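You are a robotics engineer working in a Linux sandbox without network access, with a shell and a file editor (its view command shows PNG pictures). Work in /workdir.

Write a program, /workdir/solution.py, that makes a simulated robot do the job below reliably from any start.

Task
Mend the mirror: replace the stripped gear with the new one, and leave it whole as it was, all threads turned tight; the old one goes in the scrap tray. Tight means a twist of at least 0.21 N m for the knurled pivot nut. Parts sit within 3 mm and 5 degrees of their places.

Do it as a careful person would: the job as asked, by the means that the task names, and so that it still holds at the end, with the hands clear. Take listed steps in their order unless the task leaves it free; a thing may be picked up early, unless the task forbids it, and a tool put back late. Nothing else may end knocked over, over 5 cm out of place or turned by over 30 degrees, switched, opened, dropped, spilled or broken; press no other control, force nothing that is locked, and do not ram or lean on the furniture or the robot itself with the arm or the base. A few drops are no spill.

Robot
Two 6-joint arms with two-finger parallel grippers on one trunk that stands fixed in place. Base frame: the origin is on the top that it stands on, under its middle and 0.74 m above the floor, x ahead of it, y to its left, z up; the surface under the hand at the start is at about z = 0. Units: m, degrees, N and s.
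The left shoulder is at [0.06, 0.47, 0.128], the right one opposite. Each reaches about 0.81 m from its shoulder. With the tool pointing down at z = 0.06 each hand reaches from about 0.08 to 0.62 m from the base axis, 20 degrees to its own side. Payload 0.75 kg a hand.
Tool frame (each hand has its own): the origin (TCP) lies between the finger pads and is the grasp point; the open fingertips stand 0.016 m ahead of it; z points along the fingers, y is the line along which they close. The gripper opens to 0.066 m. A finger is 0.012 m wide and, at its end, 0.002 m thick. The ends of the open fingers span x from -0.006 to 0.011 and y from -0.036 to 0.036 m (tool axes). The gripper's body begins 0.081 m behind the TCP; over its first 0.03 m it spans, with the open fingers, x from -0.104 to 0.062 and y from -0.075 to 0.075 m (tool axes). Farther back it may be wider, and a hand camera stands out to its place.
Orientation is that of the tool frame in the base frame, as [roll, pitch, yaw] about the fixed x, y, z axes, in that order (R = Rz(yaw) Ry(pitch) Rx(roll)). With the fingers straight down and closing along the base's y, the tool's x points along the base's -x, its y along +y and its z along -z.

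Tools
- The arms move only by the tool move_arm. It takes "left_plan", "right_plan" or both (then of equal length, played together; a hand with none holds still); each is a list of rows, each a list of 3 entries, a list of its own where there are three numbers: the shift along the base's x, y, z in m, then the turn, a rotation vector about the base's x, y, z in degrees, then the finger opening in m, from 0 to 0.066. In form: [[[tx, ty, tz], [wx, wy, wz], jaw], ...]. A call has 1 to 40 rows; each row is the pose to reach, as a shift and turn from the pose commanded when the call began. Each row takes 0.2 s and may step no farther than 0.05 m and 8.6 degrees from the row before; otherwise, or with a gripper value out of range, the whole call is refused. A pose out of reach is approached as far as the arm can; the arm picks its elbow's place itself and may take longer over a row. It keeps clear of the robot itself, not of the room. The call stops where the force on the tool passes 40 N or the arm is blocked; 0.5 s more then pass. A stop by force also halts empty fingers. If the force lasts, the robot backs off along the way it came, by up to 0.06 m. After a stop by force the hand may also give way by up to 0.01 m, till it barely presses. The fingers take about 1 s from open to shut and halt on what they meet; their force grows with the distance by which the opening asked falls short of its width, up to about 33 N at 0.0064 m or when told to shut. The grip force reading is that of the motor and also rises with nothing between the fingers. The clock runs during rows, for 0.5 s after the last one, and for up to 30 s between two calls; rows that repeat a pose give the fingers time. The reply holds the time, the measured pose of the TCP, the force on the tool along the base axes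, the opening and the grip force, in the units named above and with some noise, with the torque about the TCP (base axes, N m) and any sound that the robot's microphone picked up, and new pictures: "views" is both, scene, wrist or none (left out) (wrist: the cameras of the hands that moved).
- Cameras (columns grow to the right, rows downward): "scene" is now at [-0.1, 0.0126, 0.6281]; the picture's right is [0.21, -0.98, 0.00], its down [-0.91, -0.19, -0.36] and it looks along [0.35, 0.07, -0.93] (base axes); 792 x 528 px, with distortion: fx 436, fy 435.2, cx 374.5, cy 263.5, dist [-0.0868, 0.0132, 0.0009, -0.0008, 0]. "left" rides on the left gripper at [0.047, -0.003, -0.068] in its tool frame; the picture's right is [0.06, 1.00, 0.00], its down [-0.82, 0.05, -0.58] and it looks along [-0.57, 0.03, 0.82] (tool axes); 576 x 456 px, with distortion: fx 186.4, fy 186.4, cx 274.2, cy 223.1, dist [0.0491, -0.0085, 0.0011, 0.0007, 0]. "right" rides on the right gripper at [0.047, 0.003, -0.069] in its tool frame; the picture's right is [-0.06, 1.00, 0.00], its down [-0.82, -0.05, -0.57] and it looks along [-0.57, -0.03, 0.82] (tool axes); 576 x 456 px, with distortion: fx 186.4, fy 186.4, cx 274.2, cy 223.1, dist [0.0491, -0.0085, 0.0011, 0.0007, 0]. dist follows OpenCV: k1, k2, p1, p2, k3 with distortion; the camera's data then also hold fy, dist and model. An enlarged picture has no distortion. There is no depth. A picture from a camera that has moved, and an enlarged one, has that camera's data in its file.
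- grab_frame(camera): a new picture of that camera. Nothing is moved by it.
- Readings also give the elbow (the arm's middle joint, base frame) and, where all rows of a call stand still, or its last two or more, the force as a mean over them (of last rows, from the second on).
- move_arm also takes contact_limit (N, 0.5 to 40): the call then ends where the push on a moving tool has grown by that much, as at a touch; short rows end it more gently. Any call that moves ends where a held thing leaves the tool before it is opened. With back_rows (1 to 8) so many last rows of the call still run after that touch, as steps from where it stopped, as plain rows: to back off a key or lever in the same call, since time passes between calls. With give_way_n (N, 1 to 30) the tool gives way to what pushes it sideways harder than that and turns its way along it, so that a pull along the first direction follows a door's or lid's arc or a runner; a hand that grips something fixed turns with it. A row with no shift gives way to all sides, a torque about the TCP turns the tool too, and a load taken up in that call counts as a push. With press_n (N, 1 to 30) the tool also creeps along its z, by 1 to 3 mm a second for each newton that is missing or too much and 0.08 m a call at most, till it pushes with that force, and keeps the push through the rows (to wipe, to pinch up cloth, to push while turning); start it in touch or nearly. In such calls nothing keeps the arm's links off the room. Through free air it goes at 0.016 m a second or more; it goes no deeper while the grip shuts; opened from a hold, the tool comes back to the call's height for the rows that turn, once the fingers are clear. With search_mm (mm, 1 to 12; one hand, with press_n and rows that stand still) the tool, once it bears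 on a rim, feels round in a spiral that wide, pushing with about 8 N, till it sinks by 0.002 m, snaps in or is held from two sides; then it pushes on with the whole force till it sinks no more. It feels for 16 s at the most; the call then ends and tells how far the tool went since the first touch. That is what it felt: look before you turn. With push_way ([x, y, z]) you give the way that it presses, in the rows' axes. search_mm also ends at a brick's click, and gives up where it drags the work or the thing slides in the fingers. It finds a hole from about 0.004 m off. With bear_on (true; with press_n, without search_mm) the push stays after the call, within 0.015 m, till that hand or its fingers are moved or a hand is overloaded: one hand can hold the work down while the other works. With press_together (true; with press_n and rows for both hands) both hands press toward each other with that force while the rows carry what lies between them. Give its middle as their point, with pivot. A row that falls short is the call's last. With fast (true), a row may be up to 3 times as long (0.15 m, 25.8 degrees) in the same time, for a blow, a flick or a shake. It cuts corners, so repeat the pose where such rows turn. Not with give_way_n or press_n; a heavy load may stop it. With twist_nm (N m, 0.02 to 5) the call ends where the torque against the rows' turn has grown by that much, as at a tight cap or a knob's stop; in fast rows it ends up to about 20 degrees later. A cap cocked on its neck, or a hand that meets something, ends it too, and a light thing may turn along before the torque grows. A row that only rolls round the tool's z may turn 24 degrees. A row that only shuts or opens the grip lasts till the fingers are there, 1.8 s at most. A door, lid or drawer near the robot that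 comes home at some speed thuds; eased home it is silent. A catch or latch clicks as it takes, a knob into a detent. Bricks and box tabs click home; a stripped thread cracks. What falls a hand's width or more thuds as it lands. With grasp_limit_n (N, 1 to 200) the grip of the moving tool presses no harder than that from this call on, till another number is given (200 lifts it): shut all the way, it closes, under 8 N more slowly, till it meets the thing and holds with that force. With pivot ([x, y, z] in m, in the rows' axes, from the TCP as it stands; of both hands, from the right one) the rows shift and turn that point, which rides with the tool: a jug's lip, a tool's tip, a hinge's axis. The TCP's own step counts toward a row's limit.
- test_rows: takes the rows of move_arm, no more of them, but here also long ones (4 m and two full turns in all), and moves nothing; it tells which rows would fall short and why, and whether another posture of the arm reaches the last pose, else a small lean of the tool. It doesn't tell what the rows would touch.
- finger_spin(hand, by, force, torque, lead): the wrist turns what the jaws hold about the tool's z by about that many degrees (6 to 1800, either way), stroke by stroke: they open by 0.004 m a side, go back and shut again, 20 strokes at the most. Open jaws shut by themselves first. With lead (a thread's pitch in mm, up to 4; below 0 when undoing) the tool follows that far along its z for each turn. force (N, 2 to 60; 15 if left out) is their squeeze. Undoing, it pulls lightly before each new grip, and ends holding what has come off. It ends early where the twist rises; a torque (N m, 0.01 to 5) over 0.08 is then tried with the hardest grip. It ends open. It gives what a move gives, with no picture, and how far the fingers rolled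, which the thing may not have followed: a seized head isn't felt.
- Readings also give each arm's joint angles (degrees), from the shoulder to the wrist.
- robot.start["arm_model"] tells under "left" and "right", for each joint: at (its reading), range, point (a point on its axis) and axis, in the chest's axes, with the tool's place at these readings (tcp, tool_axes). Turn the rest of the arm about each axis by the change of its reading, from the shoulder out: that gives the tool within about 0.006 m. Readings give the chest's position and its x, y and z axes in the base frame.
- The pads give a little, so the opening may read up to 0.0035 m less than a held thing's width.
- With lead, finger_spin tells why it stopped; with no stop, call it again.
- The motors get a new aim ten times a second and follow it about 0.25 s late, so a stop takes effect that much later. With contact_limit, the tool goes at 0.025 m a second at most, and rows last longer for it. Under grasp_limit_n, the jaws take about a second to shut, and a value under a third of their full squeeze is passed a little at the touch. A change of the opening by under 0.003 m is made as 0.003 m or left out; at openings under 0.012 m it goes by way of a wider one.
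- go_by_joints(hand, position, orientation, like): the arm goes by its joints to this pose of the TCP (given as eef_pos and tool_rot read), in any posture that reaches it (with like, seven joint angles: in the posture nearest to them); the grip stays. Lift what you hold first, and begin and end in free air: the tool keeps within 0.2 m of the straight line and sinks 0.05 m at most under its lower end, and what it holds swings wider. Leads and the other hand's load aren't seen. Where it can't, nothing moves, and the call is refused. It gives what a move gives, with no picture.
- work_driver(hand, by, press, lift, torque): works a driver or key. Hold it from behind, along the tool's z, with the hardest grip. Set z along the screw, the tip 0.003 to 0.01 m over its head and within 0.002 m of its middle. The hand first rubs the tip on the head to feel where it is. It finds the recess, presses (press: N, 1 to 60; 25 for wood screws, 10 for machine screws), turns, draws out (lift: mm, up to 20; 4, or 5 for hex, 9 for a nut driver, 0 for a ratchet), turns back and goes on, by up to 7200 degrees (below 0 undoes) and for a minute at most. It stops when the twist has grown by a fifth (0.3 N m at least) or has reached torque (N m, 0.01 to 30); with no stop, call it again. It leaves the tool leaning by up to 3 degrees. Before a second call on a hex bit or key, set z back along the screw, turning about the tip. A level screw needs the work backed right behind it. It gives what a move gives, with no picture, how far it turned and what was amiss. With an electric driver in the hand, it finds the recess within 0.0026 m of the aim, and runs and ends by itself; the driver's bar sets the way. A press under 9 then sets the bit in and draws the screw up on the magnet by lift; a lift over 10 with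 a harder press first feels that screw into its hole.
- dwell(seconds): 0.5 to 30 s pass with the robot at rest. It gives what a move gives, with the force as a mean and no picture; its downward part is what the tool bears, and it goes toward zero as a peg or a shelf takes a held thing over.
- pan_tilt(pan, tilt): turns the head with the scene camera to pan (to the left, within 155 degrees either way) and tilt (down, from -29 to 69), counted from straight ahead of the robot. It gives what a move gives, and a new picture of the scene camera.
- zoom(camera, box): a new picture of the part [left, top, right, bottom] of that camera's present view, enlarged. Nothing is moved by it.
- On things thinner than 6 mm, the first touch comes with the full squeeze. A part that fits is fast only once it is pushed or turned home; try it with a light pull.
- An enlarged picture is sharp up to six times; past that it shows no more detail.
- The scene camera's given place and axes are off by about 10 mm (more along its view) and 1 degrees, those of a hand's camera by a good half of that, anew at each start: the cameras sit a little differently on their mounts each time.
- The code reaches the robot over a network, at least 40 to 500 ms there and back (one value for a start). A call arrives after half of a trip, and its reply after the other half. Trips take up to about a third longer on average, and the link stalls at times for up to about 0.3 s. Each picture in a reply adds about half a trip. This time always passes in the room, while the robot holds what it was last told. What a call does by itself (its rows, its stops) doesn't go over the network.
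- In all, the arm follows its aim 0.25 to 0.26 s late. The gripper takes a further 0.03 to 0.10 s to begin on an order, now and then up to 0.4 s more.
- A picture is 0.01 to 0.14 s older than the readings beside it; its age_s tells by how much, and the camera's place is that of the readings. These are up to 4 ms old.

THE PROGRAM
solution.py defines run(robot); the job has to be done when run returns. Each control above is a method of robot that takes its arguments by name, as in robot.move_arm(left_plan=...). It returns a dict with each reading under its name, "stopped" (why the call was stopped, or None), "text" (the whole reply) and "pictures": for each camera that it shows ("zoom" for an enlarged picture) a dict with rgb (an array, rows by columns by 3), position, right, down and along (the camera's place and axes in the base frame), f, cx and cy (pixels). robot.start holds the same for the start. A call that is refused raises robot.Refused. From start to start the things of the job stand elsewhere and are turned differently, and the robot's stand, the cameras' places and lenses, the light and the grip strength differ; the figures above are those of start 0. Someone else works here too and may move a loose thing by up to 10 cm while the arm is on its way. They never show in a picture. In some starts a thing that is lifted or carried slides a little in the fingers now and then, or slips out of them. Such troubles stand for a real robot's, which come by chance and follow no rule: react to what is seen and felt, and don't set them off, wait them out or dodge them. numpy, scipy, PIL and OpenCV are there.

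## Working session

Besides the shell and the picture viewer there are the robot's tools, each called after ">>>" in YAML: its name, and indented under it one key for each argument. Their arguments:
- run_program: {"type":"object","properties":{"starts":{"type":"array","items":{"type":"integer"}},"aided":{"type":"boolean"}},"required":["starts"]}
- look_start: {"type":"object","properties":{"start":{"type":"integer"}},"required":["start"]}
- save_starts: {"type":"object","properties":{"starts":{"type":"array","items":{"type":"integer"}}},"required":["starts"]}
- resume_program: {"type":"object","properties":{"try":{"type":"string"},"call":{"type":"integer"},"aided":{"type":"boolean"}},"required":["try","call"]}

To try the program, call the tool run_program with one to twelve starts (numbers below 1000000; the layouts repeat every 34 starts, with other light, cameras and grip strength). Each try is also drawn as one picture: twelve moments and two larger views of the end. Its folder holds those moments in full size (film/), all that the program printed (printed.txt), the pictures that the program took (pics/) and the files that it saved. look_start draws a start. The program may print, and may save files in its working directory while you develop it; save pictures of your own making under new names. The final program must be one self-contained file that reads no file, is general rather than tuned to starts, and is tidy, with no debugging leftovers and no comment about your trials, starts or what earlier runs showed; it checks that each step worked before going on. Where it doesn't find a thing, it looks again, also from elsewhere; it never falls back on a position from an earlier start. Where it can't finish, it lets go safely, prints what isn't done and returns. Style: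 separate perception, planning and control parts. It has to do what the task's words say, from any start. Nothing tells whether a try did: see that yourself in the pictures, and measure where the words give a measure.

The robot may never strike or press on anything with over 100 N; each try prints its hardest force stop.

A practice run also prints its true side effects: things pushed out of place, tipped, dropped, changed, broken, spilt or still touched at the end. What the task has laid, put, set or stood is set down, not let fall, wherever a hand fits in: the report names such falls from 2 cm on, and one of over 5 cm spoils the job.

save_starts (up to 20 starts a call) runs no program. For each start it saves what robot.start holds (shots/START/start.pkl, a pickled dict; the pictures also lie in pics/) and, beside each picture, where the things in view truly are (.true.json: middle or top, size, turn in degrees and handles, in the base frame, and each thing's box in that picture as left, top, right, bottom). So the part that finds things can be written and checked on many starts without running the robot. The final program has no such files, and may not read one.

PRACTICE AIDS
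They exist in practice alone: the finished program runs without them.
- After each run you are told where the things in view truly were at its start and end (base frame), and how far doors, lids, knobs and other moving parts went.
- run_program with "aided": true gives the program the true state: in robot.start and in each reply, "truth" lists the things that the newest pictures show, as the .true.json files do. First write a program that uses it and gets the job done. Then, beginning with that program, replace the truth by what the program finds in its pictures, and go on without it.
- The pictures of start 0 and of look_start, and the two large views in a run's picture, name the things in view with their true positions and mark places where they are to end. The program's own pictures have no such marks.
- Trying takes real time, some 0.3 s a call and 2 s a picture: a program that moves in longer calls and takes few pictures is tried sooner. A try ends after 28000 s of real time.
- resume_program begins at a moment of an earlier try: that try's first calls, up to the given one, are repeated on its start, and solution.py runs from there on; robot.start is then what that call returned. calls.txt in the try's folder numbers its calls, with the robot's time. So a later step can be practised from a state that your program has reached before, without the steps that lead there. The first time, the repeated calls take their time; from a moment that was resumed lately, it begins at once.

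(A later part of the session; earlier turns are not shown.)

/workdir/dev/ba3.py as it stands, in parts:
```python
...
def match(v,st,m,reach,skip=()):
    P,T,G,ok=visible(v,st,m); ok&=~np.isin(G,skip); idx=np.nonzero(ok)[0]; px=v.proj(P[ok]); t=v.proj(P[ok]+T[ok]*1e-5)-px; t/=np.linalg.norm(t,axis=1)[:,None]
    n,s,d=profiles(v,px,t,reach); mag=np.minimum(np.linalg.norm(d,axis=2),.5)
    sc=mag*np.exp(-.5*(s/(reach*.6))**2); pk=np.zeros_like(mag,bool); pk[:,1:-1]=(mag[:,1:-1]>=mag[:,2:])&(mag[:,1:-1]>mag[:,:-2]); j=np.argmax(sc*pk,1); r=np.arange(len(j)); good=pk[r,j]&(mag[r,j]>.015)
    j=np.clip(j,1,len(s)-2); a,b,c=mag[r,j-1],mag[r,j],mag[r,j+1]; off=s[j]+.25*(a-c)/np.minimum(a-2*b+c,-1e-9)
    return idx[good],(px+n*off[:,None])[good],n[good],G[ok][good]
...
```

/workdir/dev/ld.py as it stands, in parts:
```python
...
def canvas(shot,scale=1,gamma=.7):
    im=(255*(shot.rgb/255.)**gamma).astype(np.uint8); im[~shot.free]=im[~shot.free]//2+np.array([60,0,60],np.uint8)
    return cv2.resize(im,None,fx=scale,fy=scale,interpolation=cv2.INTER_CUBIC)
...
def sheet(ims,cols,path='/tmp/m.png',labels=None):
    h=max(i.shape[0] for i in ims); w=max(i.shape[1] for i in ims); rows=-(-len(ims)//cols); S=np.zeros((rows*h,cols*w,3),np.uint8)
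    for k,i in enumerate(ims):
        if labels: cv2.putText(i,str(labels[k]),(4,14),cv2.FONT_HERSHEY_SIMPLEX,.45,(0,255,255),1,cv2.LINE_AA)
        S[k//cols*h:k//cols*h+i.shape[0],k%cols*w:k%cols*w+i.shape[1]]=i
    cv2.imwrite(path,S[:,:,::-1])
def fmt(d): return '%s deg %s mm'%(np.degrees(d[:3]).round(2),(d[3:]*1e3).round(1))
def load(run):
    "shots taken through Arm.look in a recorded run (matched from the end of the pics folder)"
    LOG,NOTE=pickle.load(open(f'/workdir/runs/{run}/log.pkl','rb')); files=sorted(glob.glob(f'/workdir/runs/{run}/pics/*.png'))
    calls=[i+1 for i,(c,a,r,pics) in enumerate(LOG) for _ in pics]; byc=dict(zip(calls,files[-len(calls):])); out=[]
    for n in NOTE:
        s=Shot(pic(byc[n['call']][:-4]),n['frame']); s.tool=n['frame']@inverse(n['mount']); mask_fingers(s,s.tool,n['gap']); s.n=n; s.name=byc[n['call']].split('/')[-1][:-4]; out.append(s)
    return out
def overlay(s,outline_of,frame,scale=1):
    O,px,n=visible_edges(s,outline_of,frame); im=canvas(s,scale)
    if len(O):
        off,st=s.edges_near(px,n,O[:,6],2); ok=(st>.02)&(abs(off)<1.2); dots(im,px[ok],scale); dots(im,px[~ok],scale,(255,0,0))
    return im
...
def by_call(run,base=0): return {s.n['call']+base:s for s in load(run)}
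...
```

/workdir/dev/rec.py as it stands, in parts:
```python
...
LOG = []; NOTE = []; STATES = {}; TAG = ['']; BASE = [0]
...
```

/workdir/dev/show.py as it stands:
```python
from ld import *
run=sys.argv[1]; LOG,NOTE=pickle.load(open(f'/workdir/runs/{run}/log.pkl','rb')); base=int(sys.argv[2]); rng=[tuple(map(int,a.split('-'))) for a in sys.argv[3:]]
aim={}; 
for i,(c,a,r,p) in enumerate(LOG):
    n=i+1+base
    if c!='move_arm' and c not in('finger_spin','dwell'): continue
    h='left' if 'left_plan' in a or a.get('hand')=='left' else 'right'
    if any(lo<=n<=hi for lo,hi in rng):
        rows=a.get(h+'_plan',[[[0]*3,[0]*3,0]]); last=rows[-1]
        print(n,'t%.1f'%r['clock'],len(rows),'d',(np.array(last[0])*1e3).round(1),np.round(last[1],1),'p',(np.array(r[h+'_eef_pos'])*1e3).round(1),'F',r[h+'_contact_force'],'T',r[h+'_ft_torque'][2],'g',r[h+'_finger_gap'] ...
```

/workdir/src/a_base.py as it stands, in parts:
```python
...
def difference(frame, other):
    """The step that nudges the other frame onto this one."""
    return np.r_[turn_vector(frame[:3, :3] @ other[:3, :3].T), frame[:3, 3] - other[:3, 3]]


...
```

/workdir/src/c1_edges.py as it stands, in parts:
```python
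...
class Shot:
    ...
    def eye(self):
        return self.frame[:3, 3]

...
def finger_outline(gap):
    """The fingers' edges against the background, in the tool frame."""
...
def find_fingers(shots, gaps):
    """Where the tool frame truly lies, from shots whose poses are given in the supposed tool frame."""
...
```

```bash
cd /workdir/dev && cat > t_cal.py <<'EOF'
from ld import *
ims=[];labels=[]; show=sys.argv[1]=='show'
for run in sys.argv[1+show:]:
    S=load(run)
    for a,b in zip(S,S[1:]):
        if b.n['call']==a.n['call']+2 and a.n['gap']>.06 and abs(b.n['gap']-.028)<.003 and a.n['load'] is None and b.n['load'] is None:
            for s in(a,b): s.frame=s.n['given']; s.free[:]=True
            t0=time.time(); f=find_fingers([a,b],[a.n['gap'],b.n['gap']]); print(run,a.n['arm'],a.n['call'],'%.2f'%f.support,fmt(difference(f.frame,np.eye(4))),'%.1fs'%(time.time()-t0))
            if show:
                for s in(a,b): ims.append(cv2.resize(overlay(s,lambda e:finger_outline(s.n['gap']),f.frame),None,fx=.7,fy=.7,interpolation=cv2.INTER_AREA)); labels.append('%s %d %.2f'%(run[-7:],s.n['call'],f.support))
if show: sheet(ims[:12],4,labels=labels)
EOF
python3 t_cal.py $(cd ../runs; ls -d 022* 023* 025* 026*); python3 t_cal.py show 026_start52 025_start6 >/dev/null
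```

```text
022_start0 left 8 0.82 [ 0.97  0.18 -0.2 ] deg [  7.   -0.5 -10.9] mm 0.4s
022_start0 right 482 0.75 [-0.34  0.25 -0.3 ] deg [-1.1  4.   2.3] mm 0.3s
023_start12 left 8 0.97 [-0.5  -0.58  0.4 ] deg [ 1.  -1.1 -2.2] mm 0.3s
023_start12 right 508 0.98 [0.16 0.08 0.43] deg [-8.1  1.8  1.6] mm 0.3s
023_start14 right 8 0.92 [-0.28 -0.03 -0.38] deg [-2.9 -1.2 14.2] mm 0.3s
023_start14 left 178 0.77 [ 0.44 -0.35  0.2 ] deg [ 3.2  2.8 -5.9] mm 0.3s
023_start5 right 8 0.93 [ 0.14  0.35 -0.54] deg [ 0.7 -0.9  1.9] mm 0.3s
023_start8 left 8 0.76 [ 0.85  0.17 -0.39] deg [ 8.7 -1.  -6.4] mm 0.3s
023_start8 right 744 0.88 [ 0.15  0.46 -0.29] deg [ 1.6 -3.  -1.3] mm 0.3s
025_start1 left 8 0.74 [-0.19  0.    0.03] deg [-1.1 -0.6 -0.7] mm 0.3s
025_start1 right 468 0.89 [ 0.34  0.72 -0.2 ] deg [ 6.  -2.2 -3.7] mm 0.3s
025_start11 right 8 0.93 [-0.21  0.01 -0.63] deg [ 2.9  0.4 -1.1] mm 0.3s
025_start13 left 8 0.88 [-0.46 -0.11  0.29] deg [1.8 3.5 6.3] mm 0.3s
025_start13 right 437 0.89 [ 0.16 -0.17 -0.  ] deg [2.3 1.1 2.1] mm 0.3s
025_start15 left 8 0.86 [0.11 0.16 0.1 ] deg [-1.6 -3.7 -4. ] mm 0.3s
025_start15 right 474 0.74 [-0.66 -0.27 -0.22] deg [-0.5 -0.2 -0.8] mm 0.3s
025_start2 left 8 0.94 [ 0.58 -0.44  0.15] deg [-5.1  0.5  7. ] mm 0.3s
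025_start2 right 521 0.73 [-0.18  0.8  -0.45] deg [12.4  1.3 -5.9] mm 0.3s
025_start3 left 8 0.79 [ 0.23 -0.3   0.37] deg [ 2.9 -2.  -7. ] mm 0.3s
025_start3 right 465 0.88 [-0.34  0.09 -0.27] deg [-6.  -1.9  8.7] mm 0.3s
025_start4 left 8 0.76 [ 0.18 -0.15 -0.66] deg [ 1.5  4.2 -3.6] mm 0.3s
025_start4 right 452 0.91 [-0.09 -0.17 -0.11] deg [-5.1  2.4  7.3] mm 0.3s
025_start5 right 8 0.94 [ 0.14  0.35 -0.55] deg [ 0.7 -0.9  1.9] mm 0.3s
025_start5 left 465 0.81 [0.5  0.01 0.05] deg [-0.3 -0.8  3.3] mm 0.3s
025_start6 right 8 0.94 [-0.84  0.35  0.1 ] deg [-0.4  4.5  4. ] mm 0.3s
025_start6 left 587 0.45 [0.61 0.25 0.75] deg [10.8 -2.5 -5.7] mm 0.3s
025_start6 left 593 0.82 [ 0.25  0.43 -0.07] deg [ 8.  -0.3  1.2] mm 0.3s
025_start7 left 8 0.77 [ 0.59  0.35 -0.03] deg [2.5 1.3 1. ] mm 0.3s
025_start7 right 485 0.88 [-0.23 -0.24  0.5 ] deg [-4.9  0.5 -0.2] mm 0.3s
025_start9 left 8 0.90 [-0.02 -0.02  0.43] deg [-0.5  0.7  5.8] mm 0.3s
025_start9 right 490 0.88 [ 0.08 -0.21 -0.22] deg [-5.3 -0.4 -1.2] mm 0.3s
026_start34 left 8 0.78 [-0.38  0.32  0.21] deg [ 3.2  4.4 -3.7] mm 0.3s
026_start34 right 143 0.92 [-0.53 -0.17 -0.48] deg [ 2.8 -7.1 -4.2] mm 0.3s
026_start35 left 8 0.84 [0.15 0.27 0.15] deg [-10.6  -7.9   8.2] mm 0.3s
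026_start36 left 8 0.97 [0.01 0.11 0.32] deg [-4.1 -3.4 -2.6] mm 0.3s
026_start36 right 122 0.75 [ 0.42 -0.08  0.13] deg [ 3.9  3.3 -4.4] mm 0.3s
026_start39 right 8 0.93 [-0.48 -0.13  0.09] deg [-5.1 -5.8  1.1] mm 0.3s
026_start39 left 128 0.87 [ 0.5   0.67 -0.09] deg [-2.4  1.4 13.9] mm 0.3s
026_start40 right 8 0.88 [-0.47  0.29 -0.31] deg [ 7.   2.4 -6.6] mm 0.3s
026_start40 left 147 0.80 [ 0.58 -0.21 -0.22] deg [-6.4  0.2  2.3] mm 0.3s
026_start44 right 8 0.97 [ 0.55  0.53 -0.27] deg [ 10.3   0.5 -13.5] mm 0.3s
026_start45 right 8 0.92 [-0.45  0.7  -0.51] deg [3.5 4.3 0.6] mm 0.3s
026_start45 left 120 0.81 [ 0.23  0.27 -0.32] deg [-3.3  0.2  6.4] mm 0.3s
026_start46 left 8 0.94 [0.45 0.03 0.14] deg [-4.7  3.4  0.4] mm 0.3s
026_start46 right 203 0.97 [-0.49  0.36 -0.31] deg [ 2.1 -3.  -1.9] mm 0.3s
026_start50 right 8 0.94 [ 0.08  0.42 -0.92] deg [-9.8  0.1  2.2] mm 0.3s
026_start50 left 132 0.84 [-0.35  0.71 -0.31] deg [-4.1  1.2  5.1] mm 0.3s
026_start51 right 8 0.92 [-0.35  0.52  0.93] deg [-3.3 -0.4  3. ] mm 0.3s
026_start51 left 146 0.83 [ 0.66  0.06 -0.06] deg [ 8.2 -2.6 -8.2] mm 0.3s
026_start52 left 8 0.50 [0.62 0.4  0.25] deg [ 5.1  0.9 -1.7] mm 0.3s
026_start52 left 14 0.50 [0.61 0.38 0.3 ] deg [ 5.1  1.  -1.6] mm 0.3s
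026_start52 left 151 0.66 [0.68 0.6  0.26] deg [5.8 0.9 2. ] mm 0.3s
026_start53 right 8 0.95 [-0.12 -0.22 -0.16] deg [ 0.2 -4.1 12.6] mm 0.3s
026_start53 left 146 0.87 [ 0.63  0.12 -0.43] deg [ 3.6 -3.6 -5.4] mm 0.3s
```

View /tmp/m.png

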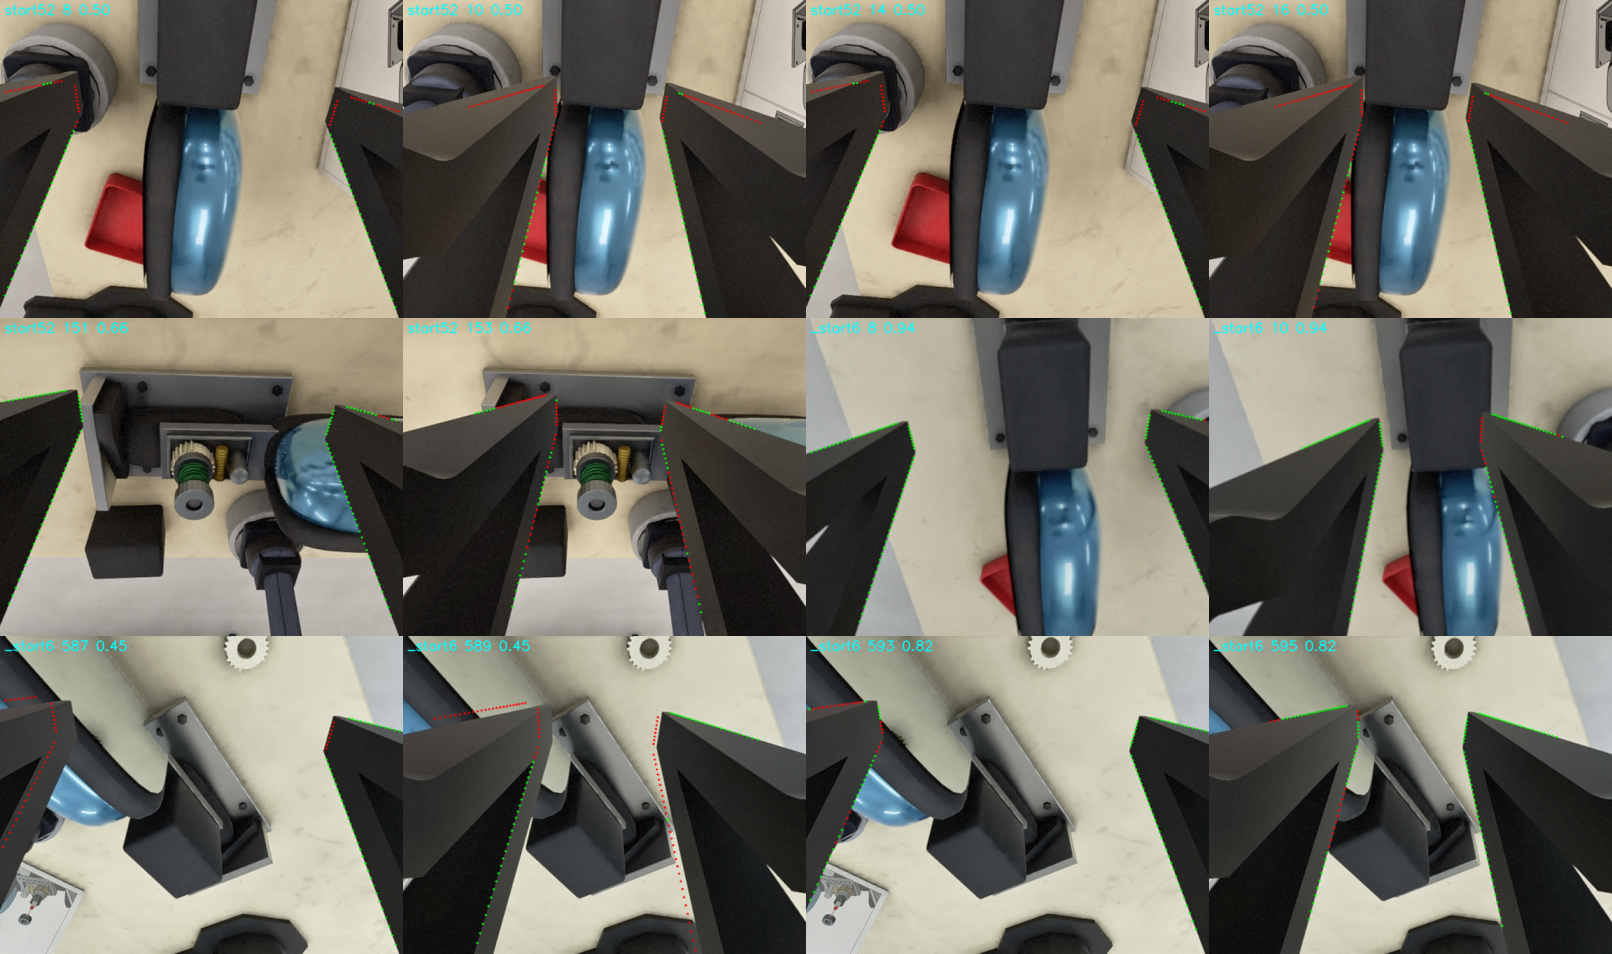

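```bash
cd /workdir && for r in runs/025_start{1,2,3,4,5,6,7,9,13,15}; do grep -E 'pull' $r/notes.txt | tr '\n' ' '; grep -c stroke $r/notes.txt; done; for s in 34 51 40; do echo; sed -n '/take off the pivot nut/,/take off the pivot spring/p' runs/026_start$s/notes.txt | tail -n +12 | cut -c1-130 | head -16; done; python3 dev/show.py 026_start51 0 88-110 | cut -c1-150
```

```text
[78] pull 0.0002 -23.3000 [85] pull 0.0006 -22.9000 [93] pull 0.0049 -7.3000 10
[83] pull 0.0005 -20.7000 [90] pull 0.0001 -19.0000 [98] pull 0.0043 -5.0000 10
[84] pull 0.0015 -22.8000 [91] pull 0.0014 -23.7000 [98] pull 0.0001 -24.4000 [105] pull 0.0055 -7.0000 11
[77] pull 0.0002 -20.1000 [85] pull 0.0011 -22.3000 [92] pull 0.0015 -23.7000 [100] pull 0.0050 -6.3000 11
[74] pull 0.0013 -23.5000 [81] pull 0.0003 -20.7000 [88] pull 0.0047 -7.3000 10
[83] pull 0.0012 -17.9000 [90] pull 0.0012 -21.8000 [97] pull 0.0041 -5.7000 10
[78] pull 0.0002 -19.7000 [86] pull 0.0002 -22.0000 [94] pull 0.0001 -20.6000 [102] pull 0.0050 -6.4000 11
[80] pull 0.0009 -20.5000 [87] pull 0.0015 -23.2000 [95] pull 0.0057 -6.2000 10
[79] pull 0.0004 -20.8000 [85] pull 0.0008 -24.3000 [92] pull 0.0058 -5.1000 10
[85] pull 0.0007 -17.4000 [92] pull 0.0005 -14.6000 [98] pull 0.0033 -5.9000 [105] pull 0.0047 -1.1000 11

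[78] pull 0.0005 -22.4000
[84] stroke 0.1264 -0.0500
[85] pull 0.0015 -20.0000
[91] stroke 0.1270 -0.0400
[92] pull 0.0048 -6.8000
[93] DROP pivot nut near [-0.001 -0.     0.145]
[94] TROUBLE the pivot nut slipped from the fingers
[99] sight post  0.73/583 [0.  0.1 0. ] deg [-0.   0.   0.5] mm
[99] on post pivot nut 0.7078 12.0000
[99] FELL pivot nut true [ 0.002 -0.007  0.133] size [0.032, 0.032, 0.014] found post
[102] sight post  0.77/554 [ 0.1  0.  -0. ] deg [-0.1  0.1 -0.4] mm
[102] on post pivot nut 0.7885 11.8000
[107] STOP stopped in row 11 (left hand): the held thing left the tool; the commanded pose is now the measured one
[108] TROUBLE the pivot nut slipped from the fingers
[113] EXTRA
[116] EXTRA

[78] pull 0.0008 -22.8000
[84] stroke 0.1264 -0.0500
[85] pull 0.0023 -22.0000
[91] stroke 0.1270 -0.0300
[92] pull 0.0055 -6.2000
[93] DROP pivot nut near [ 0.001 -0.     0.144]
[94] TROUBLE the pivot nut slipped from the fingers
[99] sight post  0.75/616 [-0.   0.   0.1] deg [-0.3  0.1 -0. ] mm
[99] on post pivot nut 0.9091 11.7000
[99] FELL pivot nut true [ 0.002 -0.003  0.133] size [0.032, 0.032, 0.014] found post
[102] sight post  0.78/591 [-0.  -0.1 -0. ] deg [ 0.   0.1 -0.1] mm
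[102] on post pivot nut 0.7564 11.4000
[108] STOP stopped in row 7 (right hand): the held thing left the tool; the commanded pose is now the measured one
[109] TROUBLE the pivot nut slipped from the fingers
[114] EXTRA
[117] EXTRA

[76] pull 0.0007 -24.0000
[83] stroke 0.1264 -0.0200
[84] pull 0.0002 -22.9000
[91] stroke 0.1270 0.0000
[92] pull 0.0054 -7.0000
[94] load pivot nut 0.67/154 [-0.1  0.5  0. ] deg [ 0.7 -0.2 -1.9] mm
[95] spot tray 0.9515
[96] DROP pivot nut near [-0.012 -0.005  0.174]
[97] TROUBLE the pivot nut slipped from the fingers
[102] sight post  0.76/612 [-0.1 -0.   0.1] deg [ 0.6 -0.1  0.6] mm
[102] on post pivot nut 0.7727 11.5000
[102] FELL pivot nut true [0.011 0.002 0.133] size [0.032, 0.032, 0.014] found post
[105] sight post  0.80/577 [ 0.1 -0.  -0.1] deg [-0.2  0.2 -0.1] mm
[105] on post pivot nut 0.7949 11.0000
[110] STOP stopped in row 8 (right hand): the held thing left the tool; the commanded pose is now the measured one
[111] STOP stopped in row 1 (right hand): the force on the tool passed its limit at 50 N (the readings are from after the stop); t
88 t143.3 11 d [0. 0. 0.] [ -0.7  -5.5 139.6] p [160.2 -94.9 148.8] F [0.8, 3.7, 1.0] T 0.04 g 0.0421 0.0 roll 89.0  
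89 t144.8 3 d [ 1.6  0.  -3. ] [ 0.1 -0.2  0.5] p [161.7 -95.5 146.1] F [-0.2, -1.9, -1.5] T -0.04 g 0.0421 0.1 roll 89.0  
90 t145.9 1 d [0. 0. 0.] [0. 0. 0.] p [161.8 -94.7 146.3] F [1.8, 6.2, 4.6] T -0.02 g 0.0308 33.2 roll 89.0 {'grasp_limit_n': 200} 
91 t148.6 10 d [0. 0. 0.] [   1.3    5.9 -140.5] p [160.3 -94.5 147.3] F [-1.2, 2.1, 1.9] T -0.03 g 0.0308 33.0 roll -130.0  
92 t149.9 3 d [-1.2  1.3 13.6] [ 1.  -0.2 -0.1] p [160.3 -94.7 152.8] F [0.1, 1.4, -6.2] T 0.0 g 0.0308 33.7 roll -130.1  
93 t151.6 5 d [-0.3 -1.1  6.5] [-0.9  0.2  0.1] p [160.7 -93.5 164.2] F [0.7, 3.6, 0.0] T -0.02 g 0.0398 0.0 roll -130.1  
94 t152.7 1 d [0. 0. 0.] [0. 0. 0.] p [160.9 -93.5 164.2] F [0.9, 2.5, -0.9] T 0.04 g 0.0499 0.1 roll -130.1  
96 t156.2 9 d [-0.2 -0.6 55.1] [ 0.1 -0.   0. ] p [161.1 -92.6 218.2] F [0.3, 4.2, 1.2] T -0.03 g 0.0499 0.0 roll -130.1  
97 t161.3 22 d [  0.9  -1.1 -38.7] [   1.     5.  -114.2] p [160.4 -94.8 179.8] F [0.0, -0.1, -2.8] T -0.02 g 0.0499 0.1 roll -15.8  
100 t163.2 3 d [0.5 0.3 0.1] [0.  0.1 0.1] p [161.2 -94.9 180. ] F [0.7, 2.6, 0.3] T -0.02 g 0.0499 0.1 roll -16.1  
103 t165.3 4 d [  0.    0.4 -15.9] [ 0.  -0.1  0. ] p [161.9 -95.  166.3] F [-1.4, -3.9, -3.5] T 0.01 g 0.0499 0.1 roll -16.3  
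104 t166.8 4 d [ -0.2   0.5 -18.1] [ 0.1 -0.   0. ] p [162.2 -92.8 148.7] F [1.4, 6.3, 2.7] T -0.04 g 0.0499 0.2 roll -16.4  
105 t168.4 5 d [0. 0. 0.] [   1.     4.6 -105.8] p [161.8 -92.7 148.2] F [1.0, 2.1, -0.2] T -0.01 g 0.0499 0.1 roll 89.1  
106 t169.7 3 d [-0.5 -0.9 -0.8] [-0.2  0.   0.5] p [161.5 -94.2 146.4] F [0.6, 3.3, 0.5] T -0.03 g 0.0499 0.0 roll 88.9  
107 t171.0 1 d [0. 0. 0.] [0. 0. 0.] p [161.1 -94.4 146.4] F [-0.1, -0.2, 0.4] T 0.01 g 0.0301 33.0 roll 88.8 {'grasp_limit_n': 200} 
108 t173.1 10 d [0. 0. 0.] [   1.2    5.7 -140.3] p [ 163.7 -116.2  144.7] F [-0.1, -0.5, 0.4] T 0.0 g 0.0 25.0 roll -24.9  stopped in row 7 (right ha
109 t174.6 1 d [0. 0. 0.] [0. 0. 0.] p [ 163.8 -116.2  144.8] F [0.4, 0.0, -0.1] T 0.03 g 0.0499 0.1 roll -24.9  
```

```bash
cd /workdir && grep -h -E 'search' runs/026*/notes.txt runs/025*/notes.txt runs/023*/notes.txt | python3 -c "
import sys,re,collections
D=collections.defaultdict(list)
for l in sys.stdin:
    m=re.match(r'\[\d+\] search (.*?) (\d\.\d\d)/(\d+)',l); D[m[1]].append((float(m[2]),int(m[3])))
for k,v in D.items(): print(k,len(v),' '.join('%.2f/%d'%x for x in sorted(v) if x[0]>.5))
"; grep -h 'on post' runs/025*/notes.txt | python3 -c "
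import sys,re,collections
D=collections.defaultdict(list)
for l in sys.stdin:
    m=re.match(r'\[\d+\] on post (.*?) (\d\.\d+) (\S+)',l); D[m[1]].append('%.2f(%s)'%(float(m[2]),m[3][:4]))
for k,v in D.items(): print(k,*sorted(v))
"
```

```text
new gear 38 0.85/144 0.88/144 0.88/144 0.90/144 0.90/144 0.91/144 0.91/144 0.92/144 0.92/144 0.92/144 0.92/144 0.92/144 0.92/144 0.93/144 0.93/144 0.94/144 0.94/144 0.94/144 0.94/144 0.95/105 0.95/144 0.95/144 0.95/144 0.95/144 0.97/144 0.97/144 0.97/144 0.97/144 0.97/144 0.97/144 0.98/144 0.98/144 0.99/144 0.99/144 1.00/144 1.00/144 1.00/144
thrust ring 30 0.78/192 0.90/195 0.90/197 0.90/198 0.90/199
stripped gear 45 0.51/144 0.55/93 0.71/144 0.76/144 0.85/144 0.86/144 0.88/144
pivot spring 2 0.95/151 0.99/117
drive cover 20 0.52/192 0.54/48 0.61/71 0.65/189 0.74/97 1.00/124 1.00/192 1.00/192 1.00/192
pivot nut 47 0.53/34 0.54/204 0.70/44 0.87/150 0.89/199 0.90/67 0.91/201
drive cover 1.05(-0.2) 1.09(-0.1) 1.16(0.20) 1.17(0.00) 1.17(0.10) 1.19(0.20) 1.21(-0.1) 1.23(-0.0) 1.23(-0.1) 1.23(-0.1) 1.23(-0.2) 1.23(0.20) 1.23(0.50) 1.24(-0.2) 1.24(0.00) 1.24(0.10) 1.25(-0.1) 1.25(-0.1) 1.25(-0.2) 1.25(-0.2) 1.25(-0.2) 1.25(-0.2) 1.25(0.00) 1.25(0.10) 1.26(-0.1) 1.26(-0.2) 1.27(-0.2) 1.27(0.10) 1.27(0.10)
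pivot nut 1.07(1.40) 1.09(1.80) 1.09(1.80) 1.12(1.20) 1.12(1.30) 1.12(1.80) 1.15(1.60) 1.16(1.20) 1.18(0.60) 1.18(0.70) 1.18(0.80) 1.18(2.30) 1.20(1.00) 1.21(0.90) 1.23(1.00) 1.23(1.10) 1.24(0.40) 1.26(1.80) 1.27(0.60) 1.27(0.90)
pivot spring 0.63(0.90) 0.76(1.50) 0.81(2.60) 0.93(1.50) 0.96(0.40) 0.97(-0.5) 0.97(-1.8) 0.98(-0.7) 0.99(0.90) 1.00(-0.1) 1.03(0.10) 1.03(0.20) 1.08(-0.6) 1.12(-1.0) 1.14(-0.7) 1.14(0.40) 1.17(-0.8) 1.19(0.20) 1.20(-0.7) 1.26(-1.6)
thrust ring 1.07(0.60) 1.08(2.90) 1.13(1.10) 1.15(1.00) 1.17(1.80) 1.18(0.80) 1.18(2.40) 1.19(1.50) 1.20(0.60) 1.21(0.80) 1.21(0.90) 1.22(0.80) 1.22(0.90) 1.22(2.50) 1.23(0.90) 1.25(0.50) 1.26(1.30) 1.27(0.80) 1.27(1.60) 1.28(2.00)
stripped gear 0.96(2.30) 1.05(1.50) 1.06(0.60) 1.08(0.30) 1.08(0.80) 1.08(1.10) 1.09(0.30) 1.09(0.50) 1.09(0.70) 1.09(1.20)
new gear 1.34(0.60) 1.35(0.10) 1.38(-0.2) 1.38(0.10) 1.38(0.10) 1.39(0.00) 1.39(0.10) 1.39(0.30) 1.39(0.70) 1.39(1.30)
```

```bash
cd /workdir/dev && cat > t11.py <<'EOF'
from ld import *
ims=[];labels=[]
for a in sys.argv[1:]:
    run,calls=a.split(':'); S=by_call(run); LOG,NOTE=pickle.load(open(f'/workdir/runs/{run}/log.pkl','rb')); cs=list(map(int,calls.split(',')))
    for c in cs:
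        s=S[c]; ims.append(cv2.resize(canvas(s),None,fx=.7,fy=.7,interpolation=cv2.INTER_AREA)); labels.append('%s %d'%(run[-7:],c))
    last=None
    for i in range(cs[0]-8,cs[-1]+6):
        for t in LOG[i][2].get('truth') or []:
            if 'nut' in t['name'] and (t['centre'],t['yaw'],t['tilt'])!=last: last=(t['centre'],t['yaw'],t['tilt']); print(run,i+1,LOG[i][0],last,t['foot_top_z'])
sheet(ims,4,labels=labels)
EOF
python3 t11.py 026_start51:39,102,114,121 026_start34:39,102,113,121 2>&1 | tail -30 | awk 'NR<40'; grep -n 'on post\|EXTRA' ../runs/026_start51/notes.txt | head; python3 show.py 026_start34 0 102-108 | cut -c1-150;  python3 show.py 026_start40 0 105-112 | cut -c1-150; python3 show.py 026_start46 0 105-114 | cut -c1-150
```

```text
Traceback (most recent call last):
  File "/workdir/dev/t11.py", line 6, in <module>
    s=S[c]; ims.append(cv2.resize(canvas(s),None,fx=.7,fy=.7,interpolation=cv2.INTER_AREA)); labels.append('%s %d'%(run[-7:],c))
      ~^^^
KeyError: 121
13:[17] on post drive cover 1.2031 -0.0000
26:[40] on post pivot nut 1.2000 0.9000
43:[99] on post pivot nut 0.9091 11.7000
46:[102] on post pivot nut 0.7564 11.4000
49:[114] EXTRA
50:[117] EXTRA
53:[120] on post pivot spring 0.5538 -1.0000
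57:[132] on post pivot spring 0.3692 -0.5000
63:[163] EXTRA
64:[166] EXTRA
103 t168.4 4 d [ -0.5  -0.4 -15.4] [ 0.   0.  -0.1] p [139.7 109.1 165.6] F [-2.0, 4.7, -1.6] T -0.04 g 0.0501 0.0 roll -11.1  
104 t169.9 4 d [ -0.1  -0.9 -17.8] [0.1 0.  0. ] p [139.1 108.4 147.1] F [-1.2, 1.7, -0.7] T 0.01 g 0.0501 0.0 roll -11.1  
105 t171.6 5 d [0. 0. 0.] [  -1.8    1.7 -108.7] p [139.5 108.4 147.3] F [0.3, -0.6, 1.0] T -0.01 g 0.0501 0.1 roll -119.3  
106 t172.9 1 d [0. 0. 0.] [0. 0. 0.] p [139.1 107.7 147.3] F [-0.9, 5.1, 0.8] T 0.01 g 0.0306 33.0 roll -119.8 {'grasp_limit_n': 200} 
107 t176.2 11 d [0. 0. 0.] [  -2.4    2.2 -140. ] p [119.3 108.2 149.1] F [-0.2, 2.4, -0.5] T -0.01 g 0.0 25.6 roll 99.3  stopped in row 11 (left hand
108 t177.9 1 d [0. 0. 0.] [0. 0. 0.] p [119.4 108.2 149.2] F [0.0, 0.4, -1.1] T 0.02 g 0.0504 0.1 roll 98.8  
106 t181.4 4 d [ -0.2  -0.2 -16.8] [-0.   0.  -0.2] p [154.7 -95.2 168.1] F [0.6, 0.8, 1.1] T -0.03 g 0.0496 0.0 roll -16.9  
107 t182.9 4 d [  0.4   0.9 -18.1] [-0.1 -0.  -0.2] p [155.3 -94.4 150.2] F [0.4, -0.5, -0.6] T -0.02 g 0.0496 0.0 roll -17.0  
108 t184.8 5 d [0. 0. 0.] [  -2.6    8.8 -106. ] p [155.2 -93.8 150.2] F [1.6, 3.7, 2.9] T 0.04 g 0.0496 0.1 roll 89.2  
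109 t186.2 1 d [0. 0. 0.] [0. 0. 0.] p [154.8 -93.8 150.2] F [1.3, 4.2, 4.1] T 0.04 g 0.0304 33.4 roll 89.5 {'grasp_limit_n': 200} 
110 t188.9 11 d [0. 0. 0.] [  -3.4   11.5 -139.5] p [ 161.1 -113.5  150.1] F [0.8, 1.5, 0.9] T 0.0 g 0.0 25.6 roll -57.9  stopped in row 8 (right hand
111 t190.4 1 d [0. 0. 0.] [0. 0. 0.] p [ 145.6 -126.1  152.1] F [1.2, 5.4, 1.4] T -0.01 g 0.0396 0.1 roll -56.6  stopped in row 1 (right hand): the fo
106 t163.6 4 d [  0.1   0.2 -16.4] [ 0.2  0.1 -0.1] p [146.3 212.8 161.8] F [0.1, -2.8, -0.4] T 0.04 g 0.05 0.1 roll -15.3  
107 t165.0 4 d [ -0.1   0.  -16.8] [ 0.   0.  -0.1] p [146.1 212.9 145.9] F [0.4, -0.7, -1.2] T -0.01 g 0.05 0.1 roll -15.3  
108 t166.9 6 d [0. 0. 0.] [   0.4    7.2 -113.8] p [145.7 212.4 145.9] F [0.8, -2.9, 0.8] T 0.0 g 0.05 0.1 roll -129.1  
109 t168.1 3 d [-0.1  0.2 -0.3] [0.1 0.  0. ] p [145.7 214.2 144.8] F [-0.1, 2.5, -2.3] T -0.04 g 0.05 0.0 roll -129.4  
110 t169.3 3 d [ 0.  -0.5  0.3] [-0.1 -0.  -0. ] p [145.8 212.1 145.9] F [1.2, -4.2, 1.5] T 0.01 g 0.05 0.1 roll -129.3  
111 t170.6 1 d [0. 0. 0.] [0. 0. 0.] p [145.7 212.7 145.7] F [1.4, -3.1, 2.0] T 0.01 g 0.0308 32.5 roll -129.2 {'grasp_limit_n': 200} 
112 t172.3 10 d [0. 0. 0.] [   0.5    8.7 -139.8] p [157.9 228.8 147.4] F [2.2, 3.0, 1.5] T 0.02 g 0.0 21.0 roll -49.8  stopped in row 6 (left hand): 
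113 t173.8 1 d [0. 0. 0.] [0. 0. 0.] p [155.3 227.  147.2] F [-0.5, 0.9, 0.2] T 0.02 g 0.05 0.1 roll -50.1  
```

```bash
cd /workdir/dev && python3 t11.py 026_start51:40,102,114,120 026_start34:39,102,113,119 2>&1 | tail -30 | cut -c1-150
```

```text
026_start51 77 move_arm ([0.165, -0.1, 0.132], 43.0, 0) [0.125, 0.139]
026_start51 78 move_arm ([0.165, -0.1, 0.132], 42.0, 0) [0.125, 0.139]
026_start51 84 move_arm ([0.165, -0.1, 0.133], -99.0, 0) [0.126, 0.141]
026_start51 85 move_arm ([0.165, -0.1, 0.134], -99.0, 0) [0.127, 0.141]
026_start51 86 move_arm ([0.165, -0.1, 0.133], -99.0, 0) [0.126, 0.141]
026_start51 91 move_arm ([0.165, -0.1, 0.134], 121.0, 0) [0.127, 0.142]
026_start51 92 move_arm ([0.165, -0.1, 0.14], 121.0, 0) [0.133, 0.147]
026_start51 93 move_arm ([0.165, -0.1, 0.134], 122.0, 0) [0.127, 0.141]
026_start51 108 move_arm ([0.165, -0.1, 0.134], 123.0, 0) [0.127, 0.141]
026_start51 126 move_arm ([0.163, -0.103, 0.134], 122.0, 35) [0.116, 0.152]
026_start34 38 zoom ([0.135, 0.1, 0.124], -90.0, 0) [0.117, 0.131]
026_start34 44 move_arm ([0.135, 0.1, 0.125], 127.0, 0) [0.118, 0.132]
026_start34 49 move_arm ([0.135, 0.1, 0.125], 126.0, 0) [0.118, 0.132]
026_start34 50 move_arm ([0.135, 0.1, 0.126], -15.0, 0) [0.119, 0.133]
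026_start34 56 move_arm ([0.135, 0.1, 0.127], -156.0, 0) [0.12, 0.134]
026_start34 60 move_arm ([0.135, 0.1, 0.128], 64.0, 0) [0.121, 0.135]
026_start34 63 move_arm ([0.135, 0.1, 0.128], 63.0, 0) [0.121, 0.135]
026_start34 64 move_arm ([0.135, 0.1, 0.129], -80.0, 0) [0.122, 0.136]
026_start34 67 move_arm ([0.135, 0.1, 0.129], -81.0, 0) [0.122, 0.136]
026_start34 68 move_arm ([0.135, 0.1, 0.13], 138.0, 0) [0.123, 0.137]
026_start34 73 move_arm ([0.135, 0.1, 0.131], -2.0, 0) [0.124, 0.138]
026_start34 76 move_arm ([0.135, 0.1, 0.131], -3.0, 0) [0.124, 0.138]
026_start34 77 move_arm ([0.135, 0.1, 0.132], -144.0, 0) [0.125, 0.139]
026_start34 84 move_arm ([0.135, 0.1, 0.133], 74.0, 0) [0.126, 0.14]
026_start34 85 move_arm ([0.135, 0.1, 0.133], 72.0, 0) [0.126, 0.14]
026_start34 91 move_arm ([0.135, 0.1, 0.134], -70.0, 0) [0.127, 0.142]
026_start34 92 move_arm ([0.135, 0.1, 0.139], -69.0, 0) [0.132, 0.146]
026_start34 93 move_arm ([0.135, 0.1, 0.134], -70.0, 0) [0.127, 0.141]
026_start34 107 move_arm ([0.135, 0.1, 0.134], -68.0, 0) [0.127, 0.141]
026_start34 123 move_arm ([0.135, 0.098, 0.183], -69.0, 0) [0.176, 0.19]
```

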